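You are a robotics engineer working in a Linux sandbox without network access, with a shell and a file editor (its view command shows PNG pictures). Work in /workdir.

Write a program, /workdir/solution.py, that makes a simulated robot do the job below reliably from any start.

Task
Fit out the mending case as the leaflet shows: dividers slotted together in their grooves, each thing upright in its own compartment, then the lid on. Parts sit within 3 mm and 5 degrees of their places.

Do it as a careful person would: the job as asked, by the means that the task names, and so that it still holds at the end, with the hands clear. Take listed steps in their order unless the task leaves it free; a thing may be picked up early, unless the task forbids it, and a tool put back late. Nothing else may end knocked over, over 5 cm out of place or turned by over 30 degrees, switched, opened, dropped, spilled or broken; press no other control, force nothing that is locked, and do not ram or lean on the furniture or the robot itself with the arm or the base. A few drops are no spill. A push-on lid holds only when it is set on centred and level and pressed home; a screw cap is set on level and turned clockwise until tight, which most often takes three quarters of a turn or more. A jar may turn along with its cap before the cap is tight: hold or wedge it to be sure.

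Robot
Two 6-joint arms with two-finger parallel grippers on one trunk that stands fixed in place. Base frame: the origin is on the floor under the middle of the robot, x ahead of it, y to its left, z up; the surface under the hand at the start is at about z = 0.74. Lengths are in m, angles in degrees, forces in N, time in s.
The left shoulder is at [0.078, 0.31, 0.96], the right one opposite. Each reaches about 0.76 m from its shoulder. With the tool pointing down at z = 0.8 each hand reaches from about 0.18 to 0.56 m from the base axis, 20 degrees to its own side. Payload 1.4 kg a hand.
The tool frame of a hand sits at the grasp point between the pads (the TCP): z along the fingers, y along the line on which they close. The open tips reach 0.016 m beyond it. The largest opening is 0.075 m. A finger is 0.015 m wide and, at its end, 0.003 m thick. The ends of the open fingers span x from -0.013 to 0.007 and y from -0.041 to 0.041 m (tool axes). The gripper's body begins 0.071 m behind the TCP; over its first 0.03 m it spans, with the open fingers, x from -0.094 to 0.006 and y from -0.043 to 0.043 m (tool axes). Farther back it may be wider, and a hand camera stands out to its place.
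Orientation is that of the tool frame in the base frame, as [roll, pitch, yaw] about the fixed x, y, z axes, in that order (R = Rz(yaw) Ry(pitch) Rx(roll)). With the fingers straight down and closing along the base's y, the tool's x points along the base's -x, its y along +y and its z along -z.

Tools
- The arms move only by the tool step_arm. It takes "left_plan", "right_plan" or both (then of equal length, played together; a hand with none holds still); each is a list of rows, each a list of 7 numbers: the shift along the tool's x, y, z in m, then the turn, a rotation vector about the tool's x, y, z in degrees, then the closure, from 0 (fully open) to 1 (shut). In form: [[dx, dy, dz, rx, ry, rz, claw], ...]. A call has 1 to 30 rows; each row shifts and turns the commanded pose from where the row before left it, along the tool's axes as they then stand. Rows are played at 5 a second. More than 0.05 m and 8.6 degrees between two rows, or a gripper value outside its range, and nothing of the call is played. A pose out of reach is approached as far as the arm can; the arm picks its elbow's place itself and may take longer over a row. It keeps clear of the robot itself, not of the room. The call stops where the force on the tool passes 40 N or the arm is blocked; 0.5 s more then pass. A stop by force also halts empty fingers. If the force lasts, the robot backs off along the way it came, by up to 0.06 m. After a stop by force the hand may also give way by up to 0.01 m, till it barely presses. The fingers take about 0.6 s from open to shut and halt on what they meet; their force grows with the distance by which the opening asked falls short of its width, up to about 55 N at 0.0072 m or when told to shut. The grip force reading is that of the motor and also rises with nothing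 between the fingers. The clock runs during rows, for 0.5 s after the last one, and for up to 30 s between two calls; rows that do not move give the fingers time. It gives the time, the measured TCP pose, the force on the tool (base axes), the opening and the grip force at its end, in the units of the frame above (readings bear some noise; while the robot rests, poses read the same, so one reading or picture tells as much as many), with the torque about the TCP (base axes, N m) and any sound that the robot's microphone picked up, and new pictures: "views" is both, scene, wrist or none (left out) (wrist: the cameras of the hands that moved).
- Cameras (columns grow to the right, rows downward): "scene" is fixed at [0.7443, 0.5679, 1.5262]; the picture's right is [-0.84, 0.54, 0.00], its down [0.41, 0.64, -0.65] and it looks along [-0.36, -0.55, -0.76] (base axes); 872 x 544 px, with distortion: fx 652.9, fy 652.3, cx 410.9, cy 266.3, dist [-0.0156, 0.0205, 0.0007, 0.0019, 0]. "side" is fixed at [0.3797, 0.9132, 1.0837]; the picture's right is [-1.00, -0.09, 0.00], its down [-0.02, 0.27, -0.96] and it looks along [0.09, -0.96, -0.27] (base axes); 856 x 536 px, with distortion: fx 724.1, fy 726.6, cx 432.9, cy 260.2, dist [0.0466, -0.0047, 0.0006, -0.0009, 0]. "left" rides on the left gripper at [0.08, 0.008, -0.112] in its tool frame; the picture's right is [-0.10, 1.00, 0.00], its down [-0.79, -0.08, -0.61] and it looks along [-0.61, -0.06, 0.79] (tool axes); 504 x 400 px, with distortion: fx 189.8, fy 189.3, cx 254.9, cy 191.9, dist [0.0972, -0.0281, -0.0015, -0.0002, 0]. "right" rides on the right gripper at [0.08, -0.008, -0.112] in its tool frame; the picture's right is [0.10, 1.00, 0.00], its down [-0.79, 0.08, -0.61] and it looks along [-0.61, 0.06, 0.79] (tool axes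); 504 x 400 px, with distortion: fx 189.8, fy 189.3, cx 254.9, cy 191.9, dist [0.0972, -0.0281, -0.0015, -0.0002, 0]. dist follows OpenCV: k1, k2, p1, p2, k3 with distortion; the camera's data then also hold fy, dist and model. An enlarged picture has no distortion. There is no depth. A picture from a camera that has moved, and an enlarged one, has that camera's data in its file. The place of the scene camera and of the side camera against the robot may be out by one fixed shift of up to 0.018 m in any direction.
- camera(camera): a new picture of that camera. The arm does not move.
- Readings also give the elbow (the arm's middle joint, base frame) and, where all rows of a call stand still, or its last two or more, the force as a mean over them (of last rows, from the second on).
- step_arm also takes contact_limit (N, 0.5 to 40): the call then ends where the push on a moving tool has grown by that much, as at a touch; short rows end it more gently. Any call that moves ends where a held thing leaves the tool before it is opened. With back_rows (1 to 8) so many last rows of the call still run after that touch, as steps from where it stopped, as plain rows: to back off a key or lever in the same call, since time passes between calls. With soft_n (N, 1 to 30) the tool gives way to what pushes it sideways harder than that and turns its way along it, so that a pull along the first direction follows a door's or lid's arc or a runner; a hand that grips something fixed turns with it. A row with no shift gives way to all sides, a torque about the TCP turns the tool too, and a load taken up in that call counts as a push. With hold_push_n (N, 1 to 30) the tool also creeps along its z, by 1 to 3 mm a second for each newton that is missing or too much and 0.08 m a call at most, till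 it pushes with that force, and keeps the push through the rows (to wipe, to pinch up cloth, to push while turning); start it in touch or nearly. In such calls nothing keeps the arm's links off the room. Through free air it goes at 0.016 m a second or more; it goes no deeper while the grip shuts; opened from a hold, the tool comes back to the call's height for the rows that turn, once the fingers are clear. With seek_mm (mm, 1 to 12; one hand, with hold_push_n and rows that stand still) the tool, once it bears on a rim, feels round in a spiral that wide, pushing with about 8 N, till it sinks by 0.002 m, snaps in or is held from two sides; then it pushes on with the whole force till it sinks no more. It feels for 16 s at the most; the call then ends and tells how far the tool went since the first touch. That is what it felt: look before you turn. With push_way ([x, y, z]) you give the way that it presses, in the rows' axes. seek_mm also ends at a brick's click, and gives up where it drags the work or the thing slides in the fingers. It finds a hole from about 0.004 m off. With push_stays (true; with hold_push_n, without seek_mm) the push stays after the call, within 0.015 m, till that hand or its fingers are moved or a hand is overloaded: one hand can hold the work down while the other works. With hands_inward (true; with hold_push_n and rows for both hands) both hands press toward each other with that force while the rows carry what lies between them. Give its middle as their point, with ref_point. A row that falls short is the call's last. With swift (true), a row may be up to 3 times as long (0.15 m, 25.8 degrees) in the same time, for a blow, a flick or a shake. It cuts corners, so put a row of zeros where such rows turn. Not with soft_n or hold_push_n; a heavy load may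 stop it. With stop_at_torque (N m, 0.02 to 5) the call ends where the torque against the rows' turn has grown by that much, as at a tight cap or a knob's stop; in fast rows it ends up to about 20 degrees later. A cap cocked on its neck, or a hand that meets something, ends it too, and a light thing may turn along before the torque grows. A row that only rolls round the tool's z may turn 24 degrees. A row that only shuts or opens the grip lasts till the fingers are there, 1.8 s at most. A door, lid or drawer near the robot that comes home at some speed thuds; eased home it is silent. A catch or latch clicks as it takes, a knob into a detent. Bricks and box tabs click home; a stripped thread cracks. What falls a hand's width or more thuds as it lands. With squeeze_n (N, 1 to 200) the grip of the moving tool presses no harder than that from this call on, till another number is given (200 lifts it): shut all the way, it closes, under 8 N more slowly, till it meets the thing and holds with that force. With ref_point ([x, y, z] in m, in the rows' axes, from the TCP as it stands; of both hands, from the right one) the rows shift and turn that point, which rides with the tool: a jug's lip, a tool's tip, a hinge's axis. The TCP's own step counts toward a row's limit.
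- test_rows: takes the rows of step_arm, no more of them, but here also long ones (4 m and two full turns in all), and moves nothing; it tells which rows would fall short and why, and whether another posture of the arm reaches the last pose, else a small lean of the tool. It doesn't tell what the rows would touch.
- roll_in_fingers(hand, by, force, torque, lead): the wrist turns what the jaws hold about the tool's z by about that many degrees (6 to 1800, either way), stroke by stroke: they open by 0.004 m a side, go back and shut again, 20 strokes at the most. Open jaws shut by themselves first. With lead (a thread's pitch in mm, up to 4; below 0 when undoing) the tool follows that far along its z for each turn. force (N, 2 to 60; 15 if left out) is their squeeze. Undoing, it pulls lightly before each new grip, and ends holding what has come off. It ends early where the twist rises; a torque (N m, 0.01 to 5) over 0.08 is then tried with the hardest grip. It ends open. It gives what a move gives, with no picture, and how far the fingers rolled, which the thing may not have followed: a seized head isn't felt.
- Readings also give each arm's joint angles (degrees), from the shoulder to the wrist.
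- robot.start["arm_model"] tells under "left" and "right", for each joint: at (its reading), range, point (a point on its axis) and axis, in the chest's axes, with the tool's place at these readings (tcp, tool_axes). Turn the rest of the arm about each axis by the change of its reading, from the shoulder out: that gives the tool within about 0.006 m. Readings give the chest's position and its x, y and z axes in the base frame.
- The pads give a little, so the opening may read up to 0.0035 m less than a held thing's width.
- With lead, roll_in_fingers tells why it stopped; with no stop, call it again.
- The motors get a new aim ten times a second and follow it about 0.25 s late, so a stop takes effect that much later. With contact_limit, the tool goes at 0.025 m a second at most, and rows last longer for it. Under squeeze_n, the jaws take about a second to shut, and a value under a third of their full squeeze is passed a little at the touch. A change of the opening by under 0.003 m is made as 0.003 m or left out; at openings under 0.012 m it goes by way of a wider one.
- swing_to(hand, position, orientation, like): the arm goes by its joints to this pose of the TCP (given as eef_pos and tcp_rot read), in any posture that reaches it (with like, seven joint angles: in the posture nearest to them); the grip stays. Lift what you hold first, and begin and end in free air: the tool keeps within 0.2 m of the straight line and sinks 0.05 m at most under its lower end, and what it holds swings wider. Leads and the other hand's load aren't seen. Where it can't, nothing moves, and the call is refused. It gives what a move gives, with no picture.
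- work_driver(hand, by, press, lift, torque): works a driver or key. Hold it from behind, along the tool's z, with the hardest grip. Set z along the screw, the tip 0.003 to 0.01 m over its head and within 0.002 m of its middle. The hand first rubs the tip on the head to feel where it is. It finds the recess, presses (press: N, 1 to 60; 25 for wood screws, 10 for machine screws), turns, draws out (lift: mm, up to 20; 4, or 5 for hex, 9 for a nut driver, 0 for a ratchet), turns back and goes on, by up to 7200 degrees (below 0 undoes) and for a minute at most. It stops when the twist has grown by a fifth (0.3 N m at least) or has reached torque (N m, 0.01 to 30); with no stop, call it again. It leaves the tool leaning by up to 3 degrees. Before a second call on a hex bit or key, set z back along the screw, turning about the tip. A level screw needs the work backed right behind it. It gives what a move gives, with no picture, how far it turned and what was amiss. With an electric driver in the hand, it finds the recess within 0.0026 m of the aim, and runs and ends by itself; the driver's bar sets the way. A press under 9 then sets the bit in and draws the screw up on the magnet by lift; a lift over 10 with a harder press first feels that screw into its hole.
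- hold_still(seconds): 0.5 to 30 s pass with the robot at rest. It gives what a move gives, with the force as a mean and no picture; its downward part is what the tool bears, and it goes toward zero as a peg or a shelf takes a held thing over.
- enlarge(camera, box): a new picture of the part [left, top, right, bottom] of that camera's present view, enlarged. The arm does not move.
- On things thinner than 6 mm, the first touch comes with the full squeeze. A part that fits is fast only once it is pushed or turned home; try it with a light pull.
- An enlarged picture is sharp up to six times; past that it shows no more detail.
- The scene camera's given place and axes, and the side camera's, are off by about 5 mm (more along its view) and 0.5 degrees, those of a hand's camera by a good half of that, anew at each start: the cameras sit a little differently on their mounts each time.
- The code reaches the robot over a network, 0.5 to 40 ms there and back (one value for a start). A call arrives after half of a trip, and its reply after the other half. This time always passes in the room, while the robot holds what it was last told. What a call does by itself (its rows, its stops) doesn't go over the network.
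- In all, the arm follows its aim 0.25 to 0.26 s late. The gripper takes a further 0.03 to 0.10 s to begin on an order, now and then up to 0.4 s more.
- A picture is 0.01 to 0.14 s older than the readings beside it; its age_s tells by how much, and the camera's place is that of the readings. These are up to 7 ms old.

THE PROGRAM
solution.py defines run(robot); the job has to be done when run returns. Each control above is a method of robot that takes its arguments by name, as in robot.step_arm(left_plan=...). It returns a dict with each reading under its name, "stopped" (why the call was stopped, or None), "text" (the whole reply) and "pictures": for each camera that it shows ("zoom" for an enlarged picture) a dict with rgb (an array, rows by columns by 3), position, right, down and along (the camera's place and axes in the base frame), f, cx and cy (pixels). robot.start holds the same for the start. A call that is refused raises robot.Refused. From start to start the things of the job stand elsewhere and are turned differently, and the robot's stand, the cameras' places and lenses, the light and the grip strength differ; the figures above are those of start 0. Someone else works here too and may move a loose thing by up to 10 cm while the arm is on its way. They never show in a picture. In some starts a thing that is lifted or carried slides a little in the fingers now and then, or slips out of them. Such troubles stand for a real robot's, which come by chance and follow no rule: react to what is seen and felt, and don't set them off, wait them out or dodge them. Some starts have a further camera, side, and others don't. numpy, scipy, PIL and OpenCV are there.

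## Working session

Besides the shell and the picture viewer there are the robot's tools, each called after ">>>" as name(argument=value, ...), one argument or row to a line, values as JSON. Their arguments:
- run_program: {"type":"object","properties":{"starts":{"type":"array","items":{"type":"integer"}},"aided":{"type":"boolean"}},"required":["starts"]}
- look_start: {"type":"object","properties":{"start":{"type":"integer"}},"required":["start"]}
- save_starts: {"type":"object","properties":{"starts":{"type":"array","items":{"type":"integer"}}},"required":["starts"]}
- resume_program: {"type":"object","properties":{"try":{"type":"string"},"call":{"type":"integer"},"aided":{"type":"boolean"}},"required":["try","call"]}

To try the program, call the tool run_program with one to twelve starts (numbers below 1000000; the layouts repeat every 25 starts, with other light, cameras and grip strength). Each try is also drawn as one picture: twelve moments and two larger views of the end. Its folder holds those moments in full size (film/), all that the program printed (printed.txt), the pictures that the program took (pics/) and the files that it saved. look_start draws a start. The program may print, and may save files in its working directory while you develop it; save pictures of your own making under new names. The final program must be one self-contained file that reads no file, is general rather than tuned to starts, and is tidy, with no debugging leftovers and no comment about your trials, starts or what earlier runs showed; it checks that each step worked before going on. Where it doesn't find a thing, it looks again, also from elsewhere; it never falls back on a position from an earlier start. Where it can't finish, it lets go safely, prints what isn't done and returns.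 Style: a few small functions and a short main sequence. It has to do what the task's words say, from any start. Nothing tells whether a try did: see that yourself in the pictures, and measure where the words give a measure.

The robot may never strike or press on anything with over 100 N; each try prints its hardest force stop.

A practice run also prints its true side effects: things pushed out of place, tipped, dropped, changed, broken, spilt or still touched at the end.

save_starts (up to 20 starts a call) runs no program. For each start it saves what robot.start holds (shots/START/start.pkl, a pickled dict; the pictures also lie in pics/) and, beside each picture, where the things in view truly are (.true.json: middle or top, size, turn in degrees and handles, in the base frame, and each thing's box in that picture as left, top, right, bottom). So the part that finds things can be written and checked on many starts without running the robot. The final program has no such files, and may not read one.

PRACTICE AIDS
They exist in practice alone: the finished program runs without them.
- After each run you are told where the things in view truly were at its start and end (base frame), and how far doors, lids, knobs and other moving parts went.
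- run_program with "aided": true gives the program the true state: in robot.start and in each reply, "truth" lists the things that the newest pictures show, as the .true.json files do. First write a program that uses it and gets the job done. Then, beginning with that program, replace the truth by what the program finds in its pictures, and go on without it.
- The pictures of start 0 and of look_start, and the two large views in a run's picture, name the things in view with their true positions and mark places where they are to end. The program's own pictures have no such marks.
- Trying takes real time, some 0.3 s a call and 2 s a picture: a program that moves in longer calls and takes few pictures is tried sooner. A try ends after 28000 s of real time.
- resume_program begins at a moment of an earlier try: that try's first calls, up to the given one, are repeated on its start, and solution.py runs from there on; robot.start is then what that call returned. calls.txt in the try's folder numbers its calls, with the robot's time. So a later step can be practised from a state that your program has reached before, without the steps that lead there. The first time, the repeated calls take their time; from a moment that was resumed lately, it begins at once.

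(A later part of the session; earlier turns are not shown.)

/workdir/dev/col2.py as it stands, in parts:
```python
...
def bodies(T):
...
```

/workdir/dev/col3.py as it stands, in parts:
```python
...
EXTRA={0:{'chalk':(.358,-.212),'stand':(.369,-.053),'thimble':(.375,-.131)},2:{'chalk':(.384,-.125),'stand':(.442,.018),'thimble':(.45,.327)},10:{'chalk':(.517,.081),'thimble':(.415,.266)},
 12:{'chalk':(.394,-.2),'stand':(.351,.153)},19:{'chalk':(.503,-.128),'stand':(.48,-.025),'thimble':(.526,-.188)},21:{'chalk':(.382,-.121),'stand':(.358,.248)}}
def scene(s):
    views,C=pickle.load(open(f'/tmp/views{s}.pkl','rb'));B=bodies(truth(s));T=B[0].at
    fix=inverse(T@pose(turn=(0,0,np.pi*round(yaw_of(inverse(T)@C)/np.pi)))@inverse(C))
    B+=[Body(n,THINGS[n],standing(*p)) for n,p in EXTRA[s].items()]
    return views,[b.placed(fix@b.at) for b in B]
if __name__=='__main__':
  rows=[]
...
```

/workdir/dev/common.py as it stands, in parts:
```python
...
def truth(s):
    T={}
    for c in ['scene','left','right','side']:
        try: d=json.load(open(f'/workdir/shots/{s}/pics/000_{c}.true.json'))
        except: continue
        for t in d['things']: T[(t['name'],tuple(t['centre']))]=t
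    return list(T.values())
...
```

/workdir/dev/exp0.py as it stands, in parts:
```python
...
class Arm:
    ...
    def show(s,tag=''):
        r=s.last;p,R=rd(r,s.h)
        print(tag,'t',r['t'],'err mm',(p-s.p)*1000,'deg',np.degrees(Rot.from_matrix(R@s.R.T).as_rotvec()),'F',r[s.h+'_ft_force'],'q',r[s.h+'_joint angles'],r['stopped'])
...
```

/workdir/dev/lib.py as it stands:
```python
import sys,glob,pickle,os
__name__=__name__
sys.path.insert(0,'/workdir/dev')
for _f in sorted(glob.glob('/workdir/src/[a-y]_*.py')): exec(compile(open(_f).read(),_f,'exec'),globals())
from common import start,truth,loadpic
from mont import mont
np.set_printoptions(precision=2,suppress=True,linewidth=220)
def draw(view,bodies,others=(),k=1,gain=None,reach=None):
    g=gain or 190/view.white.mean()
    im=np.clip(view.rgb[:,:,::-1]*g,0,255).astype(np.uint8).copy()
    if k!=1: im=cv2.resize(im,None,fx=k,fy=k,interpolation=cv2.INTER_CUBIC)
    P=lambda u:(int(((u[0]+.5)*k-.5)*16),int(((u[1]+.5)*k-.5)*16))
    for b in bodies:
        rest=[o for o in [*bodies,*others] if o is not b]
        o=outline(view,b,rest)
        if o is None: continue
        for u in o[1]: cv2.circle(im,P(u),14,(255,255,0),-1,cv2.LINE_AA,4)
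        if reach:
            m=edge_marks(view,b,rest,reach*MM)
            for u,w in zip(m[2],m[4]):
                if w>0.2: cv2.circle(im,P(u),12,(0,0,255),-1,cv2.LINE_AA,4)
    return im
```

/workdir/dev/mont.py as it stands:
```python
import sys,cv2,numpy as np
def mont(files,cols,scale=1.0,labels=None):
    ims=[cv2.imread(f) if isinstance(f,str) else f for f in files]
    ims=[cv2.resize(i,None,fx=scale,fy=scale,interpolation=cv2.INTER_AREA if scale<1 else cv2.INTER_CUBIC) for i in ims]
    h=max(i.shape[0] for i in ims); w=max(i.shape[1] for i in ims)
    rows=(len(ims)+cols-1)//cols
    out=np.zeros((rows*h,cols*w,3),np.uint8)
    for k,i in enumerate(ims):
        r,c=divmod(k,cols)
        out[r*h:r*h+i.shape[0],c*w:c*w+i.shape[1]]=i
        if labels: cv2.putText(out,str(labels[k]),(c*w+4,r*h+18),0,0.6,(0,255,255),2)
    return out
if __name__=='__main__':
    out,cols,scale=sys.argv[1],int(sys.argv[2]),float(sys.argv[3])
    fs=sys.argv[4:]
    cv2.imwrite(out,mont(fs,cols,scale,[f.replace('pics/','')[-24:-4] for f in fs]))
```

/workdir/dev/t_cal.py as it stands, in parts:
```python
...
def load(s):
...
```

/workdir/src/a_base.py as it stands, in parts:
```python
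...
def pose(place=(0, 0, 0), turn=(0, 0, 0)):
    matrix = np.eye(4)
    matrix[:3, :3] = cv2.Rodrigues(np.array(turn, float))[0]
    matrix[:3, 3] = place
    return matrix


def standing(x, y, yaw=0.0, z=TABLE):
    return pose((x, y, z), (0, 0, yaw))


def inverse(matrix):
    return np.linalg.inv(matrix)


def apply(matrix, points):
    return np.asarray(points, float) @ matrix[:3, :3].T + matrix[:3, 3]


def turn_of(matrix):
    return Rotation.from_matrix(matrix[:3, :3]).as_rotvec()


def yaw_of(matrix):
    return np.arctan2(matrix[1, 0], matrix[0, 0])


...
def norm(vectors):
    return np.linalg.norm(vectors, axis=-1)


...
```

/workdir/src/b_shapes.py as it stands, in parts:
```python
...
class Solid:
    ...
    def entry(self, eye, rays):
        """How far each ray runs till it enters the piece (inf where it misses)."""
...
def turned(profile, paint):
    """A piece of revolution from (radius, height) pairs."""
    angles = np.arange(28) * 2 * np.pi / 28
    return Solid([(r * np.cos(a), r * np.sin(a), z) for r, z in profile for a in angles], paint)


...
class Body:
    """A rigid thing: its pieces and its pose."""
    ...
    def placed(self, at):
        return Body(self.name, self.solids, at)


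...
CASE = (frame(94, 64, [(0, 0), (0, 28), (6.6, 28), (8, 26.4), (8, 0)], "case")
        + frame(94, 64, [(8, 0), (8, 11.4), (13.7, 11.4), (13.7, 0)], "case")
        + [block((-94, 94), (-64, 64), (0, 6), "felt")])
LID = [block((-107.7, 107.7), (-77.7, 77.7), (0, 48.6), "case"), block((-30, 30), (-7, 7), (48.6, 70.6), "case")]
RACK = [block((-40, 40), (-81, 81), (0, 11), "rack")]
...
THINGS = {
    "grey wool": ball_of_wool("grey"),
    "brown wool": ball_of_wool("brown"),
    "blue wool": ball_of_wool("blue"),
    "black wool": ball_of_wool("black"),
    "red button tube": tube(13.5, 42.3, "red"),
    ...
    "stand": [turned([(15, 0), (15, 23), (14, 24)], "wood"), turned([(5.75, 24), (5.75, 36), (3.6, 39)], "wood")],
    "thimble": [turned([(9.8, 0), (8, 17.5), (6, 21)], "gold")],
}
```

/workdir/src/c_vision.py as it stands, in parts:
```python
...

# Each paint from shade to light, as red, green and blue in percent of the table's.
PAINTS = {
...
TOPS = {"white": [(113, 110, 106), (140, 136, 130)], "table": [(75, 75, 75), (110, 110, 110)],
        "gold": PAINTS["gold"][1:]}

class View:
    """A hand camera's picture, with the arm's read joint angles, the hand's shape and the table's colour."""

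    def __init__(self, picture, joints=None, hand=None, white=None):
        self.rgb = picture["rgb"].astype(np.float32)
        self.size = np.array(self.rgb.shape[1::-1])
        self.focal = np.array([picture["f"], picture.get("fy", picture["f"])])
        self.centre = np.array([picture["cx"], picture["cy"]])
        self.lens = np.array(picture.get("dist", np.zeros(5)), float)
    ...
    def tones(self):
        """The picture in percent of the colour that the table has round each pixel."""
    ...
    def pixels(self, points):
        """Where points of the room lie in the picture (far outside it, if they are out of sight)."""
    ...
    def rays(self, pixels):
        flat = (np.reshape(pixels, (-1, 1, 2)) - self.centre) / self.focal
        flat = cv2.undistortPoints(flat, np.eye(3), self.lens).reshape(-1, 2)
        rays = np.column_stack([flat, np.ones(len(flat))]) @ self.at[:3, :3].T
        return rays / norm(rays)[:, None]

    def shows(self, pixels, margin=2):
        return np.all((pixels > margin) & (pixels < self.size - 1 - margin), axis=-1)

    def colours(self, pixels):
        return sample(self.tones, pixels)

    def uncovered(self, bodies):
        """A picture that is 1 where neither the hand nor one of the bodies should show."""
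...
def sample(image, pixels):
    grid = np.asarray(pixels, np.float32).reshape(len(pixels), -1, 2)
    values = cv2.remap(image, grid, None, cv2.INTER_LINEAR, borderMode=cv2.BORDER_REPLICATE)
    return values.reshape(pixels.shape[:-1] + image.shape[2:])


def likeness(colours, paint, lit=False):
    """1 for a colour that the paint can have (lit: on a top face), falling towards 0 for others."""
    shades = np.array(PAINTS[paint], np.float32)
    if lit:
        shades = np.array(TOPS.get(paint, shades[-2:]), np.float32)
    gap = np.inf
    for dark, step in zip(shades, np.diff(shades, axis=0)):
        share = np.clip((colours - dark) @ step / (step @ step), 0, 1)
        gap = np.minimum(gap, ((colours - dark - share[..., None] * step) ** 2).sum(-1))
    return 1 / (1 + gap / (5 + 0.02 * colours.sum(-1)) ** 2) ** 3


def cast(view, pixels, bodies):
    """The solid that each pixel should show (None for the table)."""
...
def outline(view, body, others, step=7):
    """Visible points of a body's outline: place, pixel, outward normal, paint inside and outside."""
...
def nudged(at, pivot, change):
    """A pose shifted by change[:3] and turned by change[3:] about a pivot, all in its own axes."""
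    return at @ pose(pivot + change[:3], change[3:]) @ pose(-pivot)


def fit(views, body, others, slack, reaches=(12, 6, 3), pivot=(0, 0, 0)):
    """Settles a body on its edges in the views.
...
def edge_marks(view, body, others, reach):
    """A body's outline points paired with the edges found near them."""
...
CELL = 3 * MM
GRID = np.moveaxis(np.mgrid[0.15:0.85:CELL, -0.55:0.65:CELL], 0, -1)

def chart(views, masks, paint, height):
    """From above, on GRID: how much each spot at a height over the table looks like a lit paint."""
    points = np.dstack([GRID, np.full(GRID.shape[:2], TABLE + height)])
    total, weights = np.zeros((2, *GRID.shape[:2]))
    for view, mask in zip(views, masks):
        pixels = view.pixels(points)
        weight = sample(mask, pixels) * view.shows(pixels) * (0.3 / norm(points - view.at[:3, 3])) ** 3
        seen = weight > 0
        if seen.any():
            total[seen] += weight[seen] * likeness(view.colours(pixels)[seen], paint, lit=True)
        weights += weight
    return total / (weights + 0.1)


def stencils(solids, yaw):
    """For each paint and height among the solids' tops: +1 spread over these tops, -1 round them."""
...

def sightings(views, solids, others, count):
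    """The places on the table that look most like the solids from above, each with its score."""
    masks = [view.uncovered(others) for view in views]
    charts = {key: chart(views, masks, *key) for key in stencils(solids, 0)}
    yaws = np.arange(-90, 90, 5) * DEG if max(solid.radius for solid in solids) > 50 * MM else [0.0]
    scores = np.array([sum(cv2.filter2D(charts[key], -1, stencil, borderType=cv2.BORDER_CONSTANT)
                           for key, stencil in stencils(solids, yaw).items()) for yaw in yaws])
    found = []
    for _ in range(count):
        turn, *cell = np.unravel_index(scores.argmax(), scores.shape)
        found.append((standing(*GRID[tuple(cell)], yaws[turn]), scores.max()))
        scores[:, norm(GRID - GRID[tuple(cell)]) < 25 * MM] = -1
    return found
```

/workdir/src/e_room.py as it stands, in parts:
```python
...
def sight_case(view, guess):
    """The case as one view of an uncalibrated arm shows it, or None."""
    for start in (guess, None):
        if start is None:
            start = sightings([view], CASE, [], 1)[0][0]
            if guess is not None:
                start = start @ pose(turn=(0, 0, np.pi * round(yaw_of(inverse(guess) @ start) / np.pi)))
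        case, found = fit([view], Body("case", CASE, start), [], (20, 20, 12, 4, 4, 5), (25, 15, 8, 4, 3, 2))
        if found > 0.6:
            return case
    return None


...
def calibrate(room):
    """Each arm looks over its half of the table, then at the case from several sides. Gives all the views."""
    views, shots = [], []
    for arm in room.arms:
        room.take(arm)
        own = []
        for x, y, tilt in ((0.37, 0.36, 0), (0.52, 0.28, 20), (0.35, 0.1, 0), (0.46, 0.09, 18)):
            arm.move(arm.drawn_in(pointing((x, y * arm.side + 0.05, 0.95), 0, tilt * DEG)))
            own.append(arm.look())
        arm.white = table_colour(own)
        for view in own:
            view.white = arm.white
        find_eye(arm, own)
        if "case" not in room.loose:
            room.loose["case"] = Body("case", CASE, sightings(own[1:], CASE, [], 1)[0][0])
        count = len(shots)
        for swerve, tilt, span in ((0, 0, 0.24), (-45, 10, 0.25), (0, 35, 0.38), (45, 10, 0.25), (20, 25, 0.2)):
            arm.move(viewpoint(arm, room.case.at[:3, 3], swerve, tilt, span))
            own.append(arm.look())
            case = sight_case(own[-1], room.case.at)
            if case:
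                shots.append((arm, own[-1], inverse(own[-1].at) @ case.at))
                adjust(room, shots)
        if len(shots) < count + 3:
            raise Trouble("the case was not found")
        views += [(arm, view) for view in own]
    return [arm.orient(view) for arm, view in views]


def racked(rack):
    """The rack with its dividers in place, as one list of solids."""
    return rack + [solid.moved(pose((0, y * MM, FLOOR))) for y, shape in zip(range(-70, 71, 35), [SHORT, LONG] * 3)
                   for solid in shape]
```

View /workdir/view/m.png

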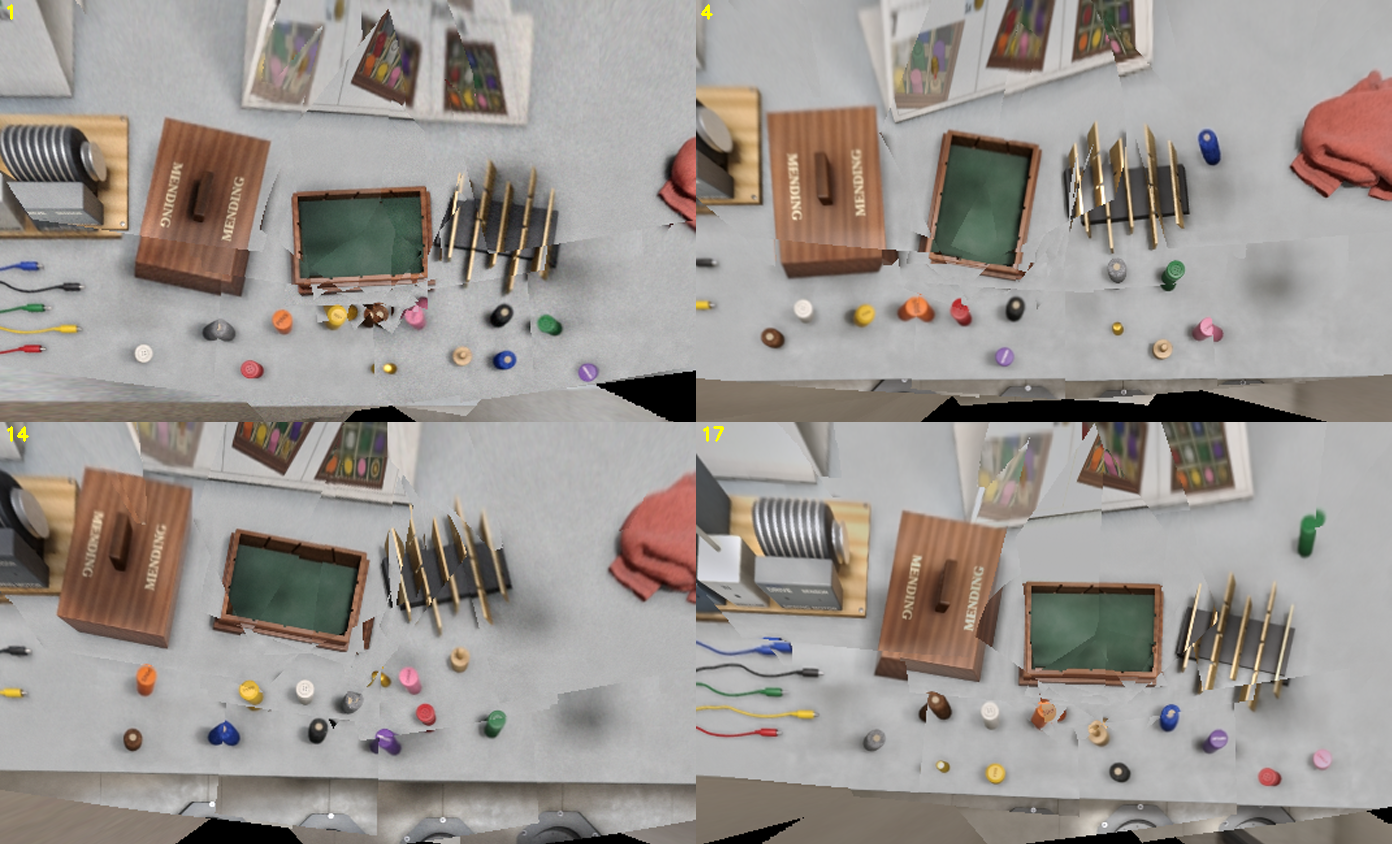

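```bash
cd /workdir; cat > dev/col4.py <<'EOF'
from lib import *
from col2 import bodies
from col3 import EXTRA
from collections import defaultdict
CAL={1:{'chalk':(.364,-.02),'stand':(.302,-.089),'thimble':(.284,.022)},4:{'chalk':(.346,-.166),'stand':(.313,-.097),'thimble':(.347,-.027)},
14:{'chalk':(.455,-.011),'stand':(.485,-.086),'thimble':(.455,.036)},17:{'chalk':(.332,-.341),'stand':(.373,.003),'thimble':(.321,.242)}}
STARTS=sorted([*EXTRA,*CAL])
def scene(s):
    views,C=pickle.load(open(f'/tmp/views{s}.pkl','rb'));B=bodies(truth(s));T=B[0].at
    fix=inverse(T@pose(turn=(0,0,np.pi*round(yaw_of(inverse(T)@C)/np.pi)))@inverse(C))
    B+=[Body(n,THINGS[n],standing(*p)) for n,p in EXTRA.get(s,{}).items()]
    B=[b.placed(fix@b.at) for b in B]+[Body(n,THINGS[n],standing(*p)) for n,p in CAL.get(s,{}).items()]
    B[0].name='case'
    return views,B
def rep(name,c):
    b=c.mean(1);print('%-12s %5d'%(name,len(c)),end=' ')
    for q in(4,25,50,75,96):
        m=np.abs(b-np.percentile(b,q))<2.5
        print('(%3d,%3d,%3d)'%tuple(np.median(c[m],0).round()),'%2.0f'%norm(1.48*np.median(np.abs(c[m]-np.median(c[m],0)),0)),end=' ')
    print()
if __name__=='__main__':
    D=defaultdict(list);rng=np.random.default_rng(0)
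    for s in STARTS:
        views,B=scene(s)
        for b in B:
            if b.name not in THINGS: continue
            O=[o for o in B if o is not b]
            for v in views:
                if norm(b.at[:3,3]-v.at[:3,3])>0.42 or not v.shows(v.pixels(b.at[None,:3,3]),15)[0]: continue
                f,found=fit([v],b,O,(6,6,.1,.1,.1,.1),(10,5,3))
                if found<0.6: continue
                P=v.pixels(apply(f.at,b.solids[0].corners));px=rng.uniform(P.min(0),P.max(0),(150,2))
                e=1.6;Q=px+e*np.array([[0,0],[1,0],[-1,0],[0,1],[0,-1]])[:,None]
                H=cast(v,Q,[f,*O,v.hand]).reshape(5,-1);eye=v.at[:3,3]
                for sol in b.solids:
                    ok=(H==sol).all(0)
                    if not ok.any(): continue
                    r=v.rays(Q);z=(eye[2]+r[:,2]*sol.entry(apply(inverse(f.at),eye),r@f.at[:3,:3])).reshape(5,-1)-TABLE
                    top=(z>sol.top-0.0035).all(0)&ok;side=(z<sol.top-0.0035).all(0)&ok;c=v.colours(px[:,None])[:,0]
                    D[sol.paint+' top'].append(c[top]);D[sol.paint+' side'].append(c[side])
    D={k:np.concatenate(c) for k,c in D.items()};pickle.dump(D,open('/tmp/paints.pkl','wb'))
    for k in sorted(D):
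        if len(D[k])>20: rep(k,D[k])
EOF
time dev/py dev/col4.py
```

```text
black side    1937 (  7,  6,  6)  2 ( 10,  9,  9)  3 ( 12, 11, 11)  3 ( 14, 14, 13)  3 ( 18, 18, 17)  2 
black top     1058 ( 21, 21, 20)  2 ( 27, 26, 25)  3 ( 30, 29, 28)  3 ( 32, 31, 30)  3 ( 38, 37, 35)  3 
blue side     1507 (  8, 12, 30)  4 ( 11, 16, 38)  3 ( 13, 19, 46)  4 ( 15, 23, 54)  4 ( 19, 28, 64)  4 
blue top       846 ( 22, 32, 72)  4 ( 27, 38, 80)  4 ( 30, 41, 83)  5 ( 32, 45, 87)  5 ( 37, 51, 95)  5 
brown side    1540 ( 17, 10,  5)  3 ( 23, 14,  8)  4 ( 27, 16, 10)  4 ( 32, 20, 13)  4 ( 40, 26, 17)  4 
brown top     1084 ( 46, 28, 18)  4 ( 55, 35, 25)  3 ( 59, 39, 27)  4 ( 63, 42, 30)  3 ( 68, 48, 34)  3 
core top       327 (102, 91, 78)  2 (106, 96, 82)  4 (109, 99, 85)  4 (111,101, 87)  4 (117,106, 91)  3 
gold side      876 ( 52, 35,  9)  5 ( 59, 43, 13)  4 ( 64, 48, 16)  5 ( 68, 53, 19)  5 ( 70, 58, 28) 10 
gold top       690 ( 66, 47, 14)  7 ( 83, 64, 24)  7 (100, 81, 35)  7 (132,112, 64) 25 (144,137,103) 26 
green side    1466 ( 12, 23, 14)  3 ( 14, 28, 17)  3 ( 16, 32, 19)  4 ( 19, 37, 22)  4 ( 25, 44, 29)  3 
green top     1384 ( 25, 59, 33)  5 ( 33, 68, 42)  4 ( 39, 72, 47)  4 ( 47, 76, 54)  4 ( 63, 85, 68)  3 
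grey side     1921 ( 24, 24, 24)  3 ( 33, 32, 32)  3 ( 40, 40, 39)  3 ( 48, 47, 47)  3 ( 60, 59, 60)  3 
grey top       874 ( 62, 61, 62)  4 ( 75, 73, 74)  3 ( 78, 77, 77)  3 ( 82, 80, 81)  3 ( 89, 88, 89)  3 
orange side   2130 ( 53, 23, 13)  6 ( 67, 30, 16)  6 ( 74, 33, 17)  6 ( 79, 37, 18)  6 ( 90, 43, 21) 11 
orange top    1987 (102, 53, 24)  8 (119, 64, 30) 11 (126, 70, 34) 10 (128, 73, 40) 10 (130, 83, 59)  8 
pink side     1210 ( 46, 26, 31)  3 ( 58, 34, 40)  3 ( 66, 38, 46)  3 ( 71, 43, 51)  4 ( 87, 53, 63)  5 
pink top      1325 (106, 68, 80)  5 (116, 80, 92)  6 (120, 84, 96)  7 (125, 87,100)  6 (134, 88,103)  7 
purple side   1595 ( 24, 17, 31)  3 ( 31, 21, 39)  4 ( 34, 23, 44)  4 ( 38, 26, 49)  5 ( 45, 38, 52)  4 
purple top    1354 ( 58, 38, 74)  5 ( 68, 47, 85)  5 ( 74, 54, 89)  4 ( 83, 67, 96)  4 (107, 94,112)  3 
red side      1208 ( 36, 11, 11)  3 ( 46, 13, 13)  5 ( 51, 14, 14)  5 ( 59, 17, 17)  9 ( 67, 26, 26) 12 
red top       1302 ( 81, 23, 23)  6 ( 97, 33, 34)  7 (102, 42, 44)  6 (106, 51, 52)  6 (115, 66, 68)  6 
white side    1663 ( 55, 52, 47)  3 ( 67, 64, 60)  3 ( 77, 73, 68)  3 ( 84, 80, 76)  3 ( 92, 88, 84)  3 
white top     1349 (109,105,100)  3 (124,120,116)  3 (127,123,119)  3 (131,127,123)  4 (136,132,128)  3 
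wood side     1191 ( 39, 30, 21)  3 ( 50, 39, 26)  4 ( 56, 44, 31)  4 ( 65, 52, 36)  4 ( 77, 63, 44)  4 
wood top      1442 ( 87, 71, 52)  4 (103, 87, 67)  4 (111, 94, 74)  4 (116,100, 81)  4 (122,105, 86)  4 
yellow side   1672 ( 45, 33, 11)  6 ( 62, 46, 17)  6 ( 72, 55, 19)  6 ( 80, 62, 20)  5 ( 96, 77, 23)  4 
yellow top    1844 (110, 87, 28)  6 (119, 96, 33)  7 (127,103, 41)  7 (130,107, 50) 11 (136,113, 59) 11 
real	0m26.161s
user	0m25.455s
sys	0m0.647s
```

```bash
cd /workdir; dev/py - <<'EOF'
p='src/c_vision.py';s=open(p).read()
a=s.index("# Each paint");b=s.index("class View")
s=s[:a]+'''# Each paint from dark to light, as red, green and blue in percent of the table's: on sides, then on tops.
PAINTS = {
    "table": ([(45, 45, 45)], [(75, 75, 75), (115, 115, 115)]),
    "hand": ([(3, 3, 3)], [(20, 20, 20), (40, 40, 40)]),
    "case": ([(9, 5, 2), (45, 28, 20)], [(62, 38, 26), (90, 58, 41), (102, 78, 66)]),
    "felt": ([(8, 14, 10)], [(24, 38, 29), (36, 52, 42), (56, 68, 60)]),
    "rack": ([(10, 10, 10)], [(22, 22, 22), (60, 59, 59)]),
    "ply": ([(30, 22, 12), (64, 52, 35)], [(95, 80, 58), (132, 122, 102)]),
    "grey": ([(18, 18, 18)], [(66, 65, 66), (88, 87, 88)]),
    "brown": ([(12, 7, 4)], [(48, 29, 19), (69, 48, 35)]),
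    "blue": ([(6, 9, 23), (19, 28, 64)], [(23, 33, 73), (38, 52, 96)]),
    "black": ([(4, 4, 4)], [(20, 20, 19), (38, 37, 35)]),
    "core": ([(70, 61, 52)], [(90, 81, 70), (120, 108, 93)]),
    "red": ([(26, 7, 6), (60, 17, 17)], [(81, 23, 23), (100, 36, 37), (115, 66, 68)]),
    "white": ([(48, 45, 41), (92, 88, 84)], [(114, 110, 105), (138, 134, 130)]),
    "green": ([(8, 17, 10), (20, 40, 24)], [(25, 59, 33), (40, 72, 47), (62, 84, 66)]),
    "purple": ([(17, 11, 22), (38, 26, 49)], [(58, 38, 74), (75, 54, 90), (102, 88, 109)]),
    "orange": ([(42, 18, 9), (82, 38, 18)], [(104, 53, 24), (126, 70, 34), (131, 85, 60)]),
    "yellow": ([(40, 30, 10), (82, 63, 20)], [(110, 87, 28), (127, 103, 41), (136, 113, 59)]),
    "pink": ([(42, 24, 28), (75, 45, 54)], [(106, 68, 80), (134, 90, 104)]),
    "wood": ([(37, 28, 20), (66, 52, 36)], [(88, 71, 52), (123, 106, 87)]),
    "gold": ([(44, 30, 8)], [(66, 48, 15), (100, 81, 35), (132, 112, 64), (144, 137, 103)]),
}


'''+s[b:]
s=s.replace('''    shades = np.array(PAINTS[paint], np.float32)
    if lit:
        shades = np.array(TOPS.get(paint, shades[-2:]), np.float32)
''','''    sides, tops = PAINTS[paint]
    shades = np.array(tops if lit else sides + tops, np.float32)
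''')
open(p,'w').write(s)
EOF
cat > dev/col5.py <<'EOF'
from col4 import *
D=defaultdict(list);rng=np.random.default_rng(0);ims=[]
for s in STARTS:
    views,B=scene(s)
    S=sightings(views,LID,B[:1],2);lid=Body('lid',LID,S[0][0])
    lid,f=fit(views,lid,B,(15,15,.1,.1,.1,5),(15,8,4));print(s,'%.2f %.2f f %.2f'%(S[0][1],S[1][1],f),lid.at[:2,3]*1000,(lid.at-S[0][0])[:2,3]*1000)
    B.append(lid)
    for b in B:
        if b.name in THINGS: continue
        O=[o for o in B if o is not b]
        for v in views:
            if norm(b.at[:3,3]-v.at[:3,3])>0.42 or not v.shows(v.pixels(b.at[None,:3,3]),15)[0]: continue
            f,found=fit([v],b,O,(4,4,.1,.1,.1,1),(6,3))
            if found<0.6: continue
            P=v.pixels(apply(f.at,np.concatenate([x.corners for x in b.solids])));px=rng.uniform(P.min(0),P.max(0),(600,2));px=px[v.shows(px)]
            e=1.2;Q=px+e*np.array([[0,0],[1,0],[-1,0],[0,1],[0,-1]])[:,None]
            H=cast(v,Q,[f,*O,v.hand]).reshape(5,-1);eye=v.at[:3,3]
            for sol in b.solids:
                ok=(H==sol).all(0)
                if not ok.any(): continue
                r=v.rays(Q);z=(eye[2]+r[:,2]*sol.entry(apply(inverse(f.at),eye),r@f.at[:3,:3])).reshape(5,-1)-f.at[2,3]
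                top=(z>sol.top-0.0015).all(0)&ok;side=(z<sol.top-0.0015).all(0)&ok;c=v.colours(px[:,None])[:,0];k=b.name[:3]+' '+sol.paint
                D[k+' top'].append(c[top]);D[k+' side'].append(c[side])
D={k:np.concatenate(c) for k,c in D.items()}
for k in sorted(D):
    if len(D[k])>20: rep(k,D[k])
EOF
time dev/py dev/col5.py
```

```text
0 0.33 0.25 f 0.53 [561.41 335.64] [3.41 3.64]
1 0.34 0.31 f 0.62 [530.25 313.09] [ 2.25 -0.91]
2 0.47 0.37 f 0.63 [632.33 432.23] [2.33 1.23]
4 0.44 0.32 f 0.57 [551.98 412.58] [ 2.98 -0.42]
10 0.42 0.32 f 0.60 [619.63 428.32] [-1.37  0.32]
12 0.31 0.24 f 0.64 [563.14 329.53] [2.14 0.53]
14 0.28 0.26 f 0.60 [633.19 424.24] [3.19 5.24]
17 0.34 0.27 f 0.40 [584.39 247.07] [5.39 2.07]
19 0.37 0.30 f 0.56 [669.07 276.13] [0.07 1.13]
21 0.30 0.22 f 0.61 [566.98 286.73] [ 2.98 -0.27]
cas case side  6519 ( 14,  9,  4)  3 ( 23, 15,  9)  4 ( 34, 21, 14)  4 ( 43, 27, 20)  5 ( 55, 38, 30)  7 
cas case top  6143 ( 54, 34, 26)  4 ( 73, 49, 38)  4 ( 81, 59, 46)  5 ( 88, 65, 52)  5 ( 98, 77, 67)  5 
cas felt top 19910 ( 26, 34, 28)  3 ( 36, 47, 39)  3 ( 41, 53, 44)  3 ( 46, 58, 49)  3 ( 52, 64, 56)  3 
lid case side  2639 ( 25, 13,  8)  3 ( 39, 25, 19)  4 ( 45, 30, 23)  4 ( 50, 33, 26)  4 ( 58, 40, 33)  6 
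lid case top  5856 ( 58, 37, 27)  4 ( 76, 51, 37)  4 ( 84, 58, 43)  5 ( 90, 64, 50)  5 (106, 88, 73)  5 
lon ply side  5479 ( 33, 25, 15)  3 ( 42, 32, 20)  4 ( 53, 42, 27)  4 ( 61, 51, 34)  4 ( 76, 66, 50)  5 
lon ply top    745 ( 94, 82, 64)  6 (117,102, 82)  6 (125,111, 89)  5 (133,119, 96)  5 (150,148,127)  5 
rac rack side   500 ( 11, 10,  9)  3 ( 15, 14, 14)  3 ( 16, 16, 16)  3 ( 18, 17, 17)  3 ( 31, 29, 27)  5 
rac rack top  4224 ( 27, 26, 25)  4 ( 34, 33, 33)  3 ( 39, 38, 38)  3 ( 45, 44, 44)  4 ( 79, 73, 62)  5 
sho ply side 11891 ( 32, 24, 15)  3 ( 41, 32, 20)  4 ( 49, 39, 25)  4 ( 59, 49, 33)  4 ( 80, 70, 52)  5 
sho ply top   1824 ( 88, 77, 58)  4 (118,108, 90)  8 (129,118, 99)  7 (136,124,103)  7 (147,136,115)  8 
real	0m42.807s
user	0m42.365s
sys	0m0.519s
```

```bash
cd /workdir; dev/py - <<'EOF'
p='src/c_vision.py';s=open(p).read()
s=s.replace('[(62, 38, 26), (90, 58, 41), (102, 78, 66)]','[(58, 36, 26), (84, 58, 43), (102, 82, 69)]')
s=s.replace('"felt": ([(8, 14, 10)], [(24, 38, 29), (36, 52, 42), (56, 68, 60)])','"felt": ([(8, 14, 10)], [(26, 35, 28), (54, 66, 58)])')
s=s.replace('[(22, 22, 22), (60, 59, 59)]','[(24, 24, 23), (54, 53, 53)]')
s=s.replace('[(95, 80, 58), (132, 122, 102)]','[(92, 80, 61), (140, 129, 108)]')
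s=s.replace("GRID = np.moveaxis(np.mgrid[0.15:0.85:CELL, -0.55:0.65:CELL], 0, -1)","GRID = np.moveaxis(np.mgrid[0.18:0.84:CELL, -0.55:0.65:CELL], 0, -1)")
s+='''

def resemblance(view, body, others):
    """How well the colours inside a body's outline agree with its paints, from 0 to 1."""
    corners = view.pixels(apply(body.at, np.concatenate([solid.corners for solid in body.solids])))
    pixels = np.stack(np.meshgrid(*np.linspace(corners.min(0), corners.max(0), 22).T), -1).reshape(-1, 2)
    pixels = pixels[view.shows(pixels)]
    if len(pixels) == 0:
        return 0.0
    probes = pixels + np.reshape([(1, 0), (-1, 0), (0, 1), (0, -1)], (4, 1, 2))
    hits = cast(view, probes, [body, *others, view.hand]).reshape(4, -1)
    colours, shares = view.colours(pixels), []
    for paint in {solid.paint for solid in body.solids}:
        inside = np.any([(hits == solid).all(0) for solid in body.solids if solid.paint == paint], axis=0)
        if inside.any():
            shares.append(likeness(colours[inside], paint).mean())
    return min(shares, default=0.0)


def openness(view, body, others):
    """The share of a body's top that a view should show."""
    points = np.concatenate([0.7 * solid.corners[::3] + 0.3 * solid.middle for solid in body.solids])
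    pixels = view.pixels(apply(body.at, points))
    inside = view.shows(pixels, 6)
    if not inside.any():
        return 0.0
    hits = cast(view, pixels[inside], [body, *others, view.hand])
    return sum(hit in body.solids for hit in hits) / len(points)


def confirm(views, body, others, slack=(8, 8, 0.1, 0.1, 0.1, 4), reaches=(12, 6, 3)):
    """Fits a body in each of the three views that show it best. Gives it and how sure that is, from 0 to 1."""
    merits = np.array([openness(view, body, others) ** 2 / norm(view.at[:3, 3] - body.at[:3, 3]) ** 2 for view in views])
    best = [i for i in np.argsort(-merits)[:3] if merits[i] > 0.3 * merits.max()]
    changes, sureness = [np.zeros(6)], [1e-6]
    for i in best:
        fitted, found = fit([views[i]], body, others, slack, reaches)
        gap = inverse(body.at) @ fitted.at
        changes.append(np.append(gap[:3, 3], turn_of(gap)))
        sureness.append(found * resemblance(views[i], fitted, others) * merits[i] / merits[best].sum())
    return body.placed(nudged(body.at, np.zeros(3), np.average(changes, 0, sureness))), sum(sureness)
'''
open(p,'w').write(s)
EOF
cat > dev/t_find.py <<'EOF'
from col4 import *
import time
for s in [int(a) for a in sys.argv[1:]] or STARTS:
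    views,TB=scene(s);T={b.name:b for b in TB};B=TB[:1];t=time.time();print('--',s,end=' ')
    for n,sol in [('lid',LID),('rack',racked(RACK))]+list(THINGS.items()):
        S=sightings(views,sol,B,3 if n in THINGS else 1)
        C=[confirm(views,Body(n,sol,at),B) for at,_ in S];k=np.argmax([c[1] for c in C]);b=C[k][0];B.append(b)
        e=norm((b.at-T[n].at)[:2,3])*1000 if n in T else -1
        print('%s%s %.2f/%.2f %.0f%s;'%(n[:3],'*'*k,C[k][1],max([c[1] for c in C if norm((c[0].at-b.at)[:2,3])>.015],default=0),e,' BAD' if e>15 else ''),end=' ')
    print('%.1f s'%(time.time()-t))
EOF
dev/py dev/t_find.py
```

```text
-- 0 lid 0.37/0.00 -1; rac 0.53/0.00 3; gre 0.72/0.02 2; bro 0.84/0.01 6; blu 0.52/0.00 5; bla 0.76/0.03 1; red 0.48/0.01 5; whi 0.86/0.19 6; gre 0.72/0.02 3; nee 0.49/0.00 2; pin 0.44/0.00 3; wax 0.43/0.01 2; cha 0.55/0.01 3; sta 0.66/0.11 1; thi* 0.05/0.03 13; 18.2 s
-- 1 lid 0.47/0.00 -1; rac 0.46/0.00 3; gre 0.89/0.01 4; bro 0.52/0.01 2; blu 0.33/0.00 4; bla 0.74/0.00 4; red* 0.33/0.00 3; whi 0.88/0.28 4; gre 0.51/0.02 3; nee 0.56/0.00 5; pin 0.17/0.00 3; wax 0.25/0.01 2; cha 0.30/0.00 2; sta 0.61/0.13 5; thi* 0.36/0.01 7; 17.1 s
-- 2 lid 0.53/0.00 -1; rac 0.53/0.00 3; gre 0.87/0.05 4; bro 0.78/0.04 1; blu 0.40/0.00 1; bla 0.77/0.08 1; red 0.44/0.05 5; whi 0.83/0.29 2; gre 0.63/0.00 3; nee 0.55/0.00 4; pin 0.59/0.00 1; wax 0.54/0.01 1; cha 0.59/0.01 2; sta 0.72/0.10 2; thi 0.49/0.02 6; 15.2 s
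-- 4 lid 0.58/0.00 -1; rac 0.57/0.00 2; gre 0.84/0.07 1; bro 0.77/0.03 7; blu 0.07/0.00 6; bla 0.87/0.00 1; red 0.35/0.00 1; whi 0.75/0.20 5; gre 0.63/0.00 4; nee 0.57/0.00 4; pin 0.36/0.00 3; wax 0.57/0.03 4; cha 0.62/0.01 2; sta 0.61/0.06 3; thi 0.26/0.01 7; 15.2 s
-- 10 lid 0.47/0.00 -1; rac 0.49/0.00 4; gre 0.70/0.04 3; bro 0.81/0.00 2; blu 0.33/0.00 1; bla* 0.47/0.00 5; red 0.52/0.00 6; whi 0.82/0.09 0; gre 0.68/0.00 1; nee 0.63/0.00 3; pin 0.41/0.00 1; wax 0.66/0.01 2; cha 0.40/0.01 5; sta* 0.57/0.14 -1; thi 0.45/0.02 4; 14.8 s
-- 12 lid 0.49/0.00 -1; rac 0.56/0.00 3; gre 0.86/0.02 4; bro 0.63/0.00 6; blu 0.56/0.00 3; bla 0.89/0.02 6; red 0.60/0.00 3; whi 0.73/0.28 4; gre 0.71/0.02 2; nee 0.58/0.00 3; pin 0.24/0.00 4; wax 0.48/0.08 5; cha 0.60/0.01 4; sta 0.76/0.14 4; thi 0.38/0.08 -1; 12.0 s
-- 14 lid 0.50/0.00 -1; rac 0.51/0.00 2; gre 0.57/0.02 1; bro 0.70/0.01 6; blu 0.54/0.00 5; bla 0.82/0.00 2; red 0.32/0.02 4; whi 0.88/0.15 3; gre 0.58/0.01 8; nee 0.53/0.00 6; pin 0.47/0.00 3; wax 0.56/0.00 3; cha 0.57/0.01 5; sta** 0.56/0.11 8; thi* 0.40/0.02 12; 15.5 s
-- 17 lid 0.47/0.00 -1; rac 0.53/0.00 4; gre 0.93/0.22 7; bro 0.74/0.00 6; blu 0.35/0.00 3; bla 0.71/0.20 3; red 0.43/0.02 7; whi 0.84/0.21 3; gre 0.63/0.02 5; nee 0.57/0.00 7; pin 0.39/0.00 2; wax 0.39/0.01 2; cha 0.23/0.00 3; sta 0.57/0.12 7; thi 0.12/0.01 13; 14.3 s
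-- 19 lid 0.57/0.00 -1; rac 0.01/0.00 713 BAD; gre 0.86/0.00 1; bro 0.82/0.00 4; blu 0.49/0.00 1; bla 0.72/0.00 1; red 0.52/0.01 4; whi* 0.91/0.29 3; gre 0.58/0.01 4; nee 0.63/0.00 4; pin 0.39/0.00 3; wax 0.70/0.01 5; cha 0.60/0.00 2; sta 0.74/0.13 3; thi 0.48/0.01 5; 11.0 s
-- 21 lid 0.49/0.00 -1; rac 0.63/0.00 3; gre 0.82/0.03 2; bro 0.71/0.00 1; blu 0.43/0.00 8; bla 0.84/0.48 6; red 0.38/0.00 3; whi 0.65/0.25 4; gre 0.70/0.02 1; nee 0.68/0.00 7; pin 0.41/0.00 2; wax 0.56/0.02 4; cha 0.65/0.00 4; sta 0.72/0.17 1; thi* 0.40/0.03 -1; 11.9 s
```

```bash
cd /workdir; sed -i 's/return 1 \/ (1 + gap \/ (5 + 0.02 \* colours.sum(-1)) \*\* 2) \*\* 3/return 1 \/ (1 + gap \/ (5 + 0.02 * colours.sum(-1) + 0.1 * np.ptp(shades, axis=1).max()) ** 2) ** 3/' src/c_vision.py; grep -n "np.ptp(shades" src/c_vision.py
cat >> dev/lib.py <<'EOF'
def crop(view,body,others=(),size=0.035,px=120,reach=None,more=()):
    P=apply(body.at,np.mean([s.middle for s in body.solids],0));u=view.pixels(P[None])[0];h=size*view.focal[0]/norm(P-view.at[:3,3]);k=px/2/h
    M=np.array([[k,0,px/2-k*u[0]],[0,k,px/2-k*u[1]]]);im=cv2.warpAffine(np.clip(view.tones[:,:,::-1]*1.7,0,255).astype(np.uint8),M,(px,px),flags=cv2.INTER_CUBIC)
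    for b in [body,*more]:
        rest=[o for o in [body,*more,*others] if o is not b];o=outline(view,b,rest)
        if o is None: continue
        for q in o[1]@M[:,:2].T+M[:,2]: cv2.circle(im,tuple((q*16).astype(int)),14,(255,255,0),-1,cv2.LINE_AA,4)
        if reach:
            m=edge_marks(view,b,rest,reach*MM)
            for q in (m[2]@M[:,:2].T+M[:,2])[m[4]>.2]: cv2.circle(im,tuple((q*16).astype(int)),12,(0,0,255),-1,cv2.LINE_AA,4)
    return im
EOF
dev/py - <<'EOF'
from col4 import *
ims=[];L=[]
for s in (0,17,4,1,14,2):
    views,B=scene(s);b=[b for b in B if b.name=='thimble'][0];O=[o for o in B if o is not b]
    b,q=confirm(views,b,O,(12,12,.1,.1,.1,.1),(20,12,6,3))
    m=np.array([openness(v,b,O)**2/norm(v.at[:3,3]-b.at[:3,3])**2 for v in views])
    for i in np.argsort(-m)[:4]:
        f,found=fit([views[i]],b,O,(8,8,.1,.1,.1,4));ims.append(crop(views[i],f,O,0.03,140));L.append('%d %.2f %.2f'%(s,found,resemblance(views[i],f,O)))
cv2.imwrite('view/m.png',mont(ims,8,1,L))
EOF
```

```text
128:    return 1 / (1 + gap / (5 + 0.02 * colours.sum(-1) + 0.1 * np.ptp(shades, axis=1).max()) ** 2) ** 3
```

View /workdir/view/m.png

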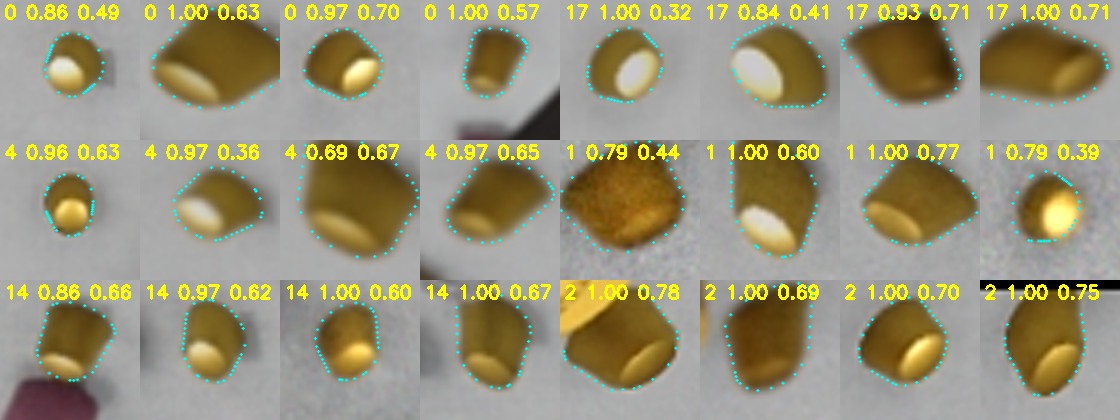

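```bash
cd /workdir; dev/py - <<'EOF'
p='src/b_shapes.py';s=open(p).read()
s=s.replace('[turned([(9.8, 0), (8, 17.5), (6, 21)], "gold")]','[turned([(9.8, 0), (8.8, 9.7)], "gold"), turned([(8.8, 9.7), (8, 17.5), (6, 21)], "gold")]')
open(p,'w').write(s)
p='src/c_vision.py';s=open(p).read()
s=s.replace('[(66, 48, 15), (100, 81, 35), (132, 112, 64), (144, 137, 103)]','[(58, 42, 12), (100, 81, 35), (132, 112, 64), (144, 137, 103)]')
a=s.index("def sightings");b=s.index("def resemblance")
s=s[:a]+'''def sightings(views, solids, others):
    """Yields the places on the table that look most like the solids from above, the likeliest first."""
    masks = [view.uncovered(others) for view in views]
    charts = {key: chart(views, masks, *key) for key in stencils(solids, 0)}
    size = max(solid.radius for solid in solids)
    yaws = np.arange(-90, 90, 5) * DEG if size > 50 * MM else [0.0]
    scores = np.array([sum(cv2.filter2D(charts[key], -1, stencil, borderType=cv2.BORDER_CONSTANT)
                           for key, stencil in stencils(solids, yaw).items()) for yaw in yaws])
    while True:
        turn, *cell = np.unravel_index(scores.argmax(), scores.shape)
        yield standing(*GRID[tuple(cell)], yaws[turn])
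        scores[:, norm(GRID - GRID[tuple(cell)]) < 0.8 * size] = -1


'''+s[b:]+'''

def search(views, name, solids, others):
    """The body where the views show it best, and how sure that is."""
    best = None, 0.0
    for at in itertools.islice(sightings(views, solids, others), 6):
        best = max(best, confirm(views, Body(name, solids, at), others), key=lambda found: found[1])
        if best[1] > 0.5:
            break
    return best
'''
s=s.replace('''        weight = sample(mask, pixels) * view.shows(pixels) * (0.3 / norm(points - view.at[:3, 3])) ** 3
        seen = weight > 0
        if seen.any():
            total[seen] += weight[seen] * likeness(view.colours(pixels)[seen], paint, lit=True)
''','''        weight = sample(mask, pixels) * view.shows(pixels) * (0.3 / norm(points - view.at[:3, 3])) ** 3
        seen = weight > 0.05
        if seen.any():
            total[seen] += weight[seen] * likeness(view.colours(pixels)[seen], paint, lit=True)
''').replace("        weights += weight\n","        weights += weight * seen\n")
open(p,'w').write(s)
p='src/e_room.py';s=open(p).read()
s=s.replace("sightings([view], CASE, [], 1)[0][0]","next(sightings([view], CASE, []))").replace("sightings(own[1:], CASE, [], 1)[0][0]","next(sightings(own[1:], CASE, []))")
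open(p,'w').write(s)
EOF
cat > dev/t_find.py <<'EOF'
from col4 import *
import time
for s in [int(a) for a in sys.argv[1:]] or STARTS:
    views,TB=scene(s);T={b.name:b for b in TB};B=TB[:1];t=time.time();print('--',s,end=' ')
    for n,sol in [('lid',LID),('rack',racked(RACK))]+list(THINGS.items()):
        b,q=search(views,n,sol,B);B.append(b)
        e=norm((b.at-T[n].at)[:2,3])*1000 if n in T else -1
        print('%s %.2f%s;'%(n[:3],q,' BAD' if e>15 else ''),end=' ')
    print('%.1f s'%(time.time()-t))
EOF
dev/py dev/t_find.py
```

```text
-- 0 lid 0.50; rac 0.58; gre 0.80; bro 0.90; blu 0.58; bla 0.80; red 0.70; whi 0.86; gre 0.81; nee 0.61; pin 0.70; wax 0.66; cha 0.68; sta 0.75; thi 0.57; 13.6 s
-- 1 lid 0.58; rac 0.54; gre 0.91; bro 0.68; blu 0.57; bla 0.77; red 0.51; whi 0.89; gre 0.66; nee 0.69; pin 0.45; wax 0.54; cha 0.44; sta 0.70; thi 0.56; 15.3 s
-- 2 lid 0.66; rac 0.55; gre 0.89; bro 0.86; blu 0.49; bla 0.83; red 0.62; whi 0.84; gre 0.65; nee 0.68; pin 0.81; wax 0.75; cha 0.73; sta 0.81; thi 0.71; 14.8 s
-- 4 lid 0.70; rac 0.61; gre 0.87; bro 0.84; blu 0.11; bla 0.89; red 0.59; whi 0.76; gre 0.75; nee 0.66; pin 0.65; wax 0.78; cha 0.74; sta 0.73; thi 0.51; 14.4 s
-- 10 lid 0.54; rac 0.56; gre 0.78; bro 0.88; blu 0.44; bla 0.59; red 0.72; whi 0.85; gre 0.79; nee 0.75; pin 0.71; wax 0.82; cha 0.56; sta 0.70; thi 0.63; 14.8 s
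-- 12 lid 0.66; rac 0.60; gre 0.89; bro 0.69; blu 0.63; bla 0.90; red 0.78; whi 0.75; gre 0.81; nee 0.70; pin 0.50; wax 0.72; cha 0.70; sta 0.84; thi 0.59; 14.8 s
-- 14 lid 0.65; rac 0.57; gre 0.62; bro 0.81; blu 0.65; bla 0.85; red 0.56; whi 0.89; gre 0.72; nee 0.67; pin 0.73; wax 0.78; cha 0.69; sta 0.68; thi 0.64; 15.8 s
-- 17 lid 0.68; rac 0.55; gre 0.94; bro 0.81; blu 0.43; bla 0.76; red 0.62; whi 0.86; gre 0.74; nee 0.67; pin 0.64; wax 0.61; cha 0.32; sta 0.70; thi 0.39; 18.4 s
-- 19 lid 0.66; rac 0.72; gre 0.88; bro 0.89; blu 0.59; bla 0.80; red 0.72; whi 0.91; gre 0.69; nee 0.75; pin 0.65; wax 0.85; cha 0.69; sta 0.82; thi 0.71; 10.2 s
-- 21 lid 0.64; rac 0.66; gre 0.86; bro 0.80; blu 0.50; bla 0.85; red 0.55; whi 0.67; gre 0.78; nee 0.79; pin 0.65; wax 0.75; cha 0.77; sta 0.81; thi 0.53; 8.8 s
```

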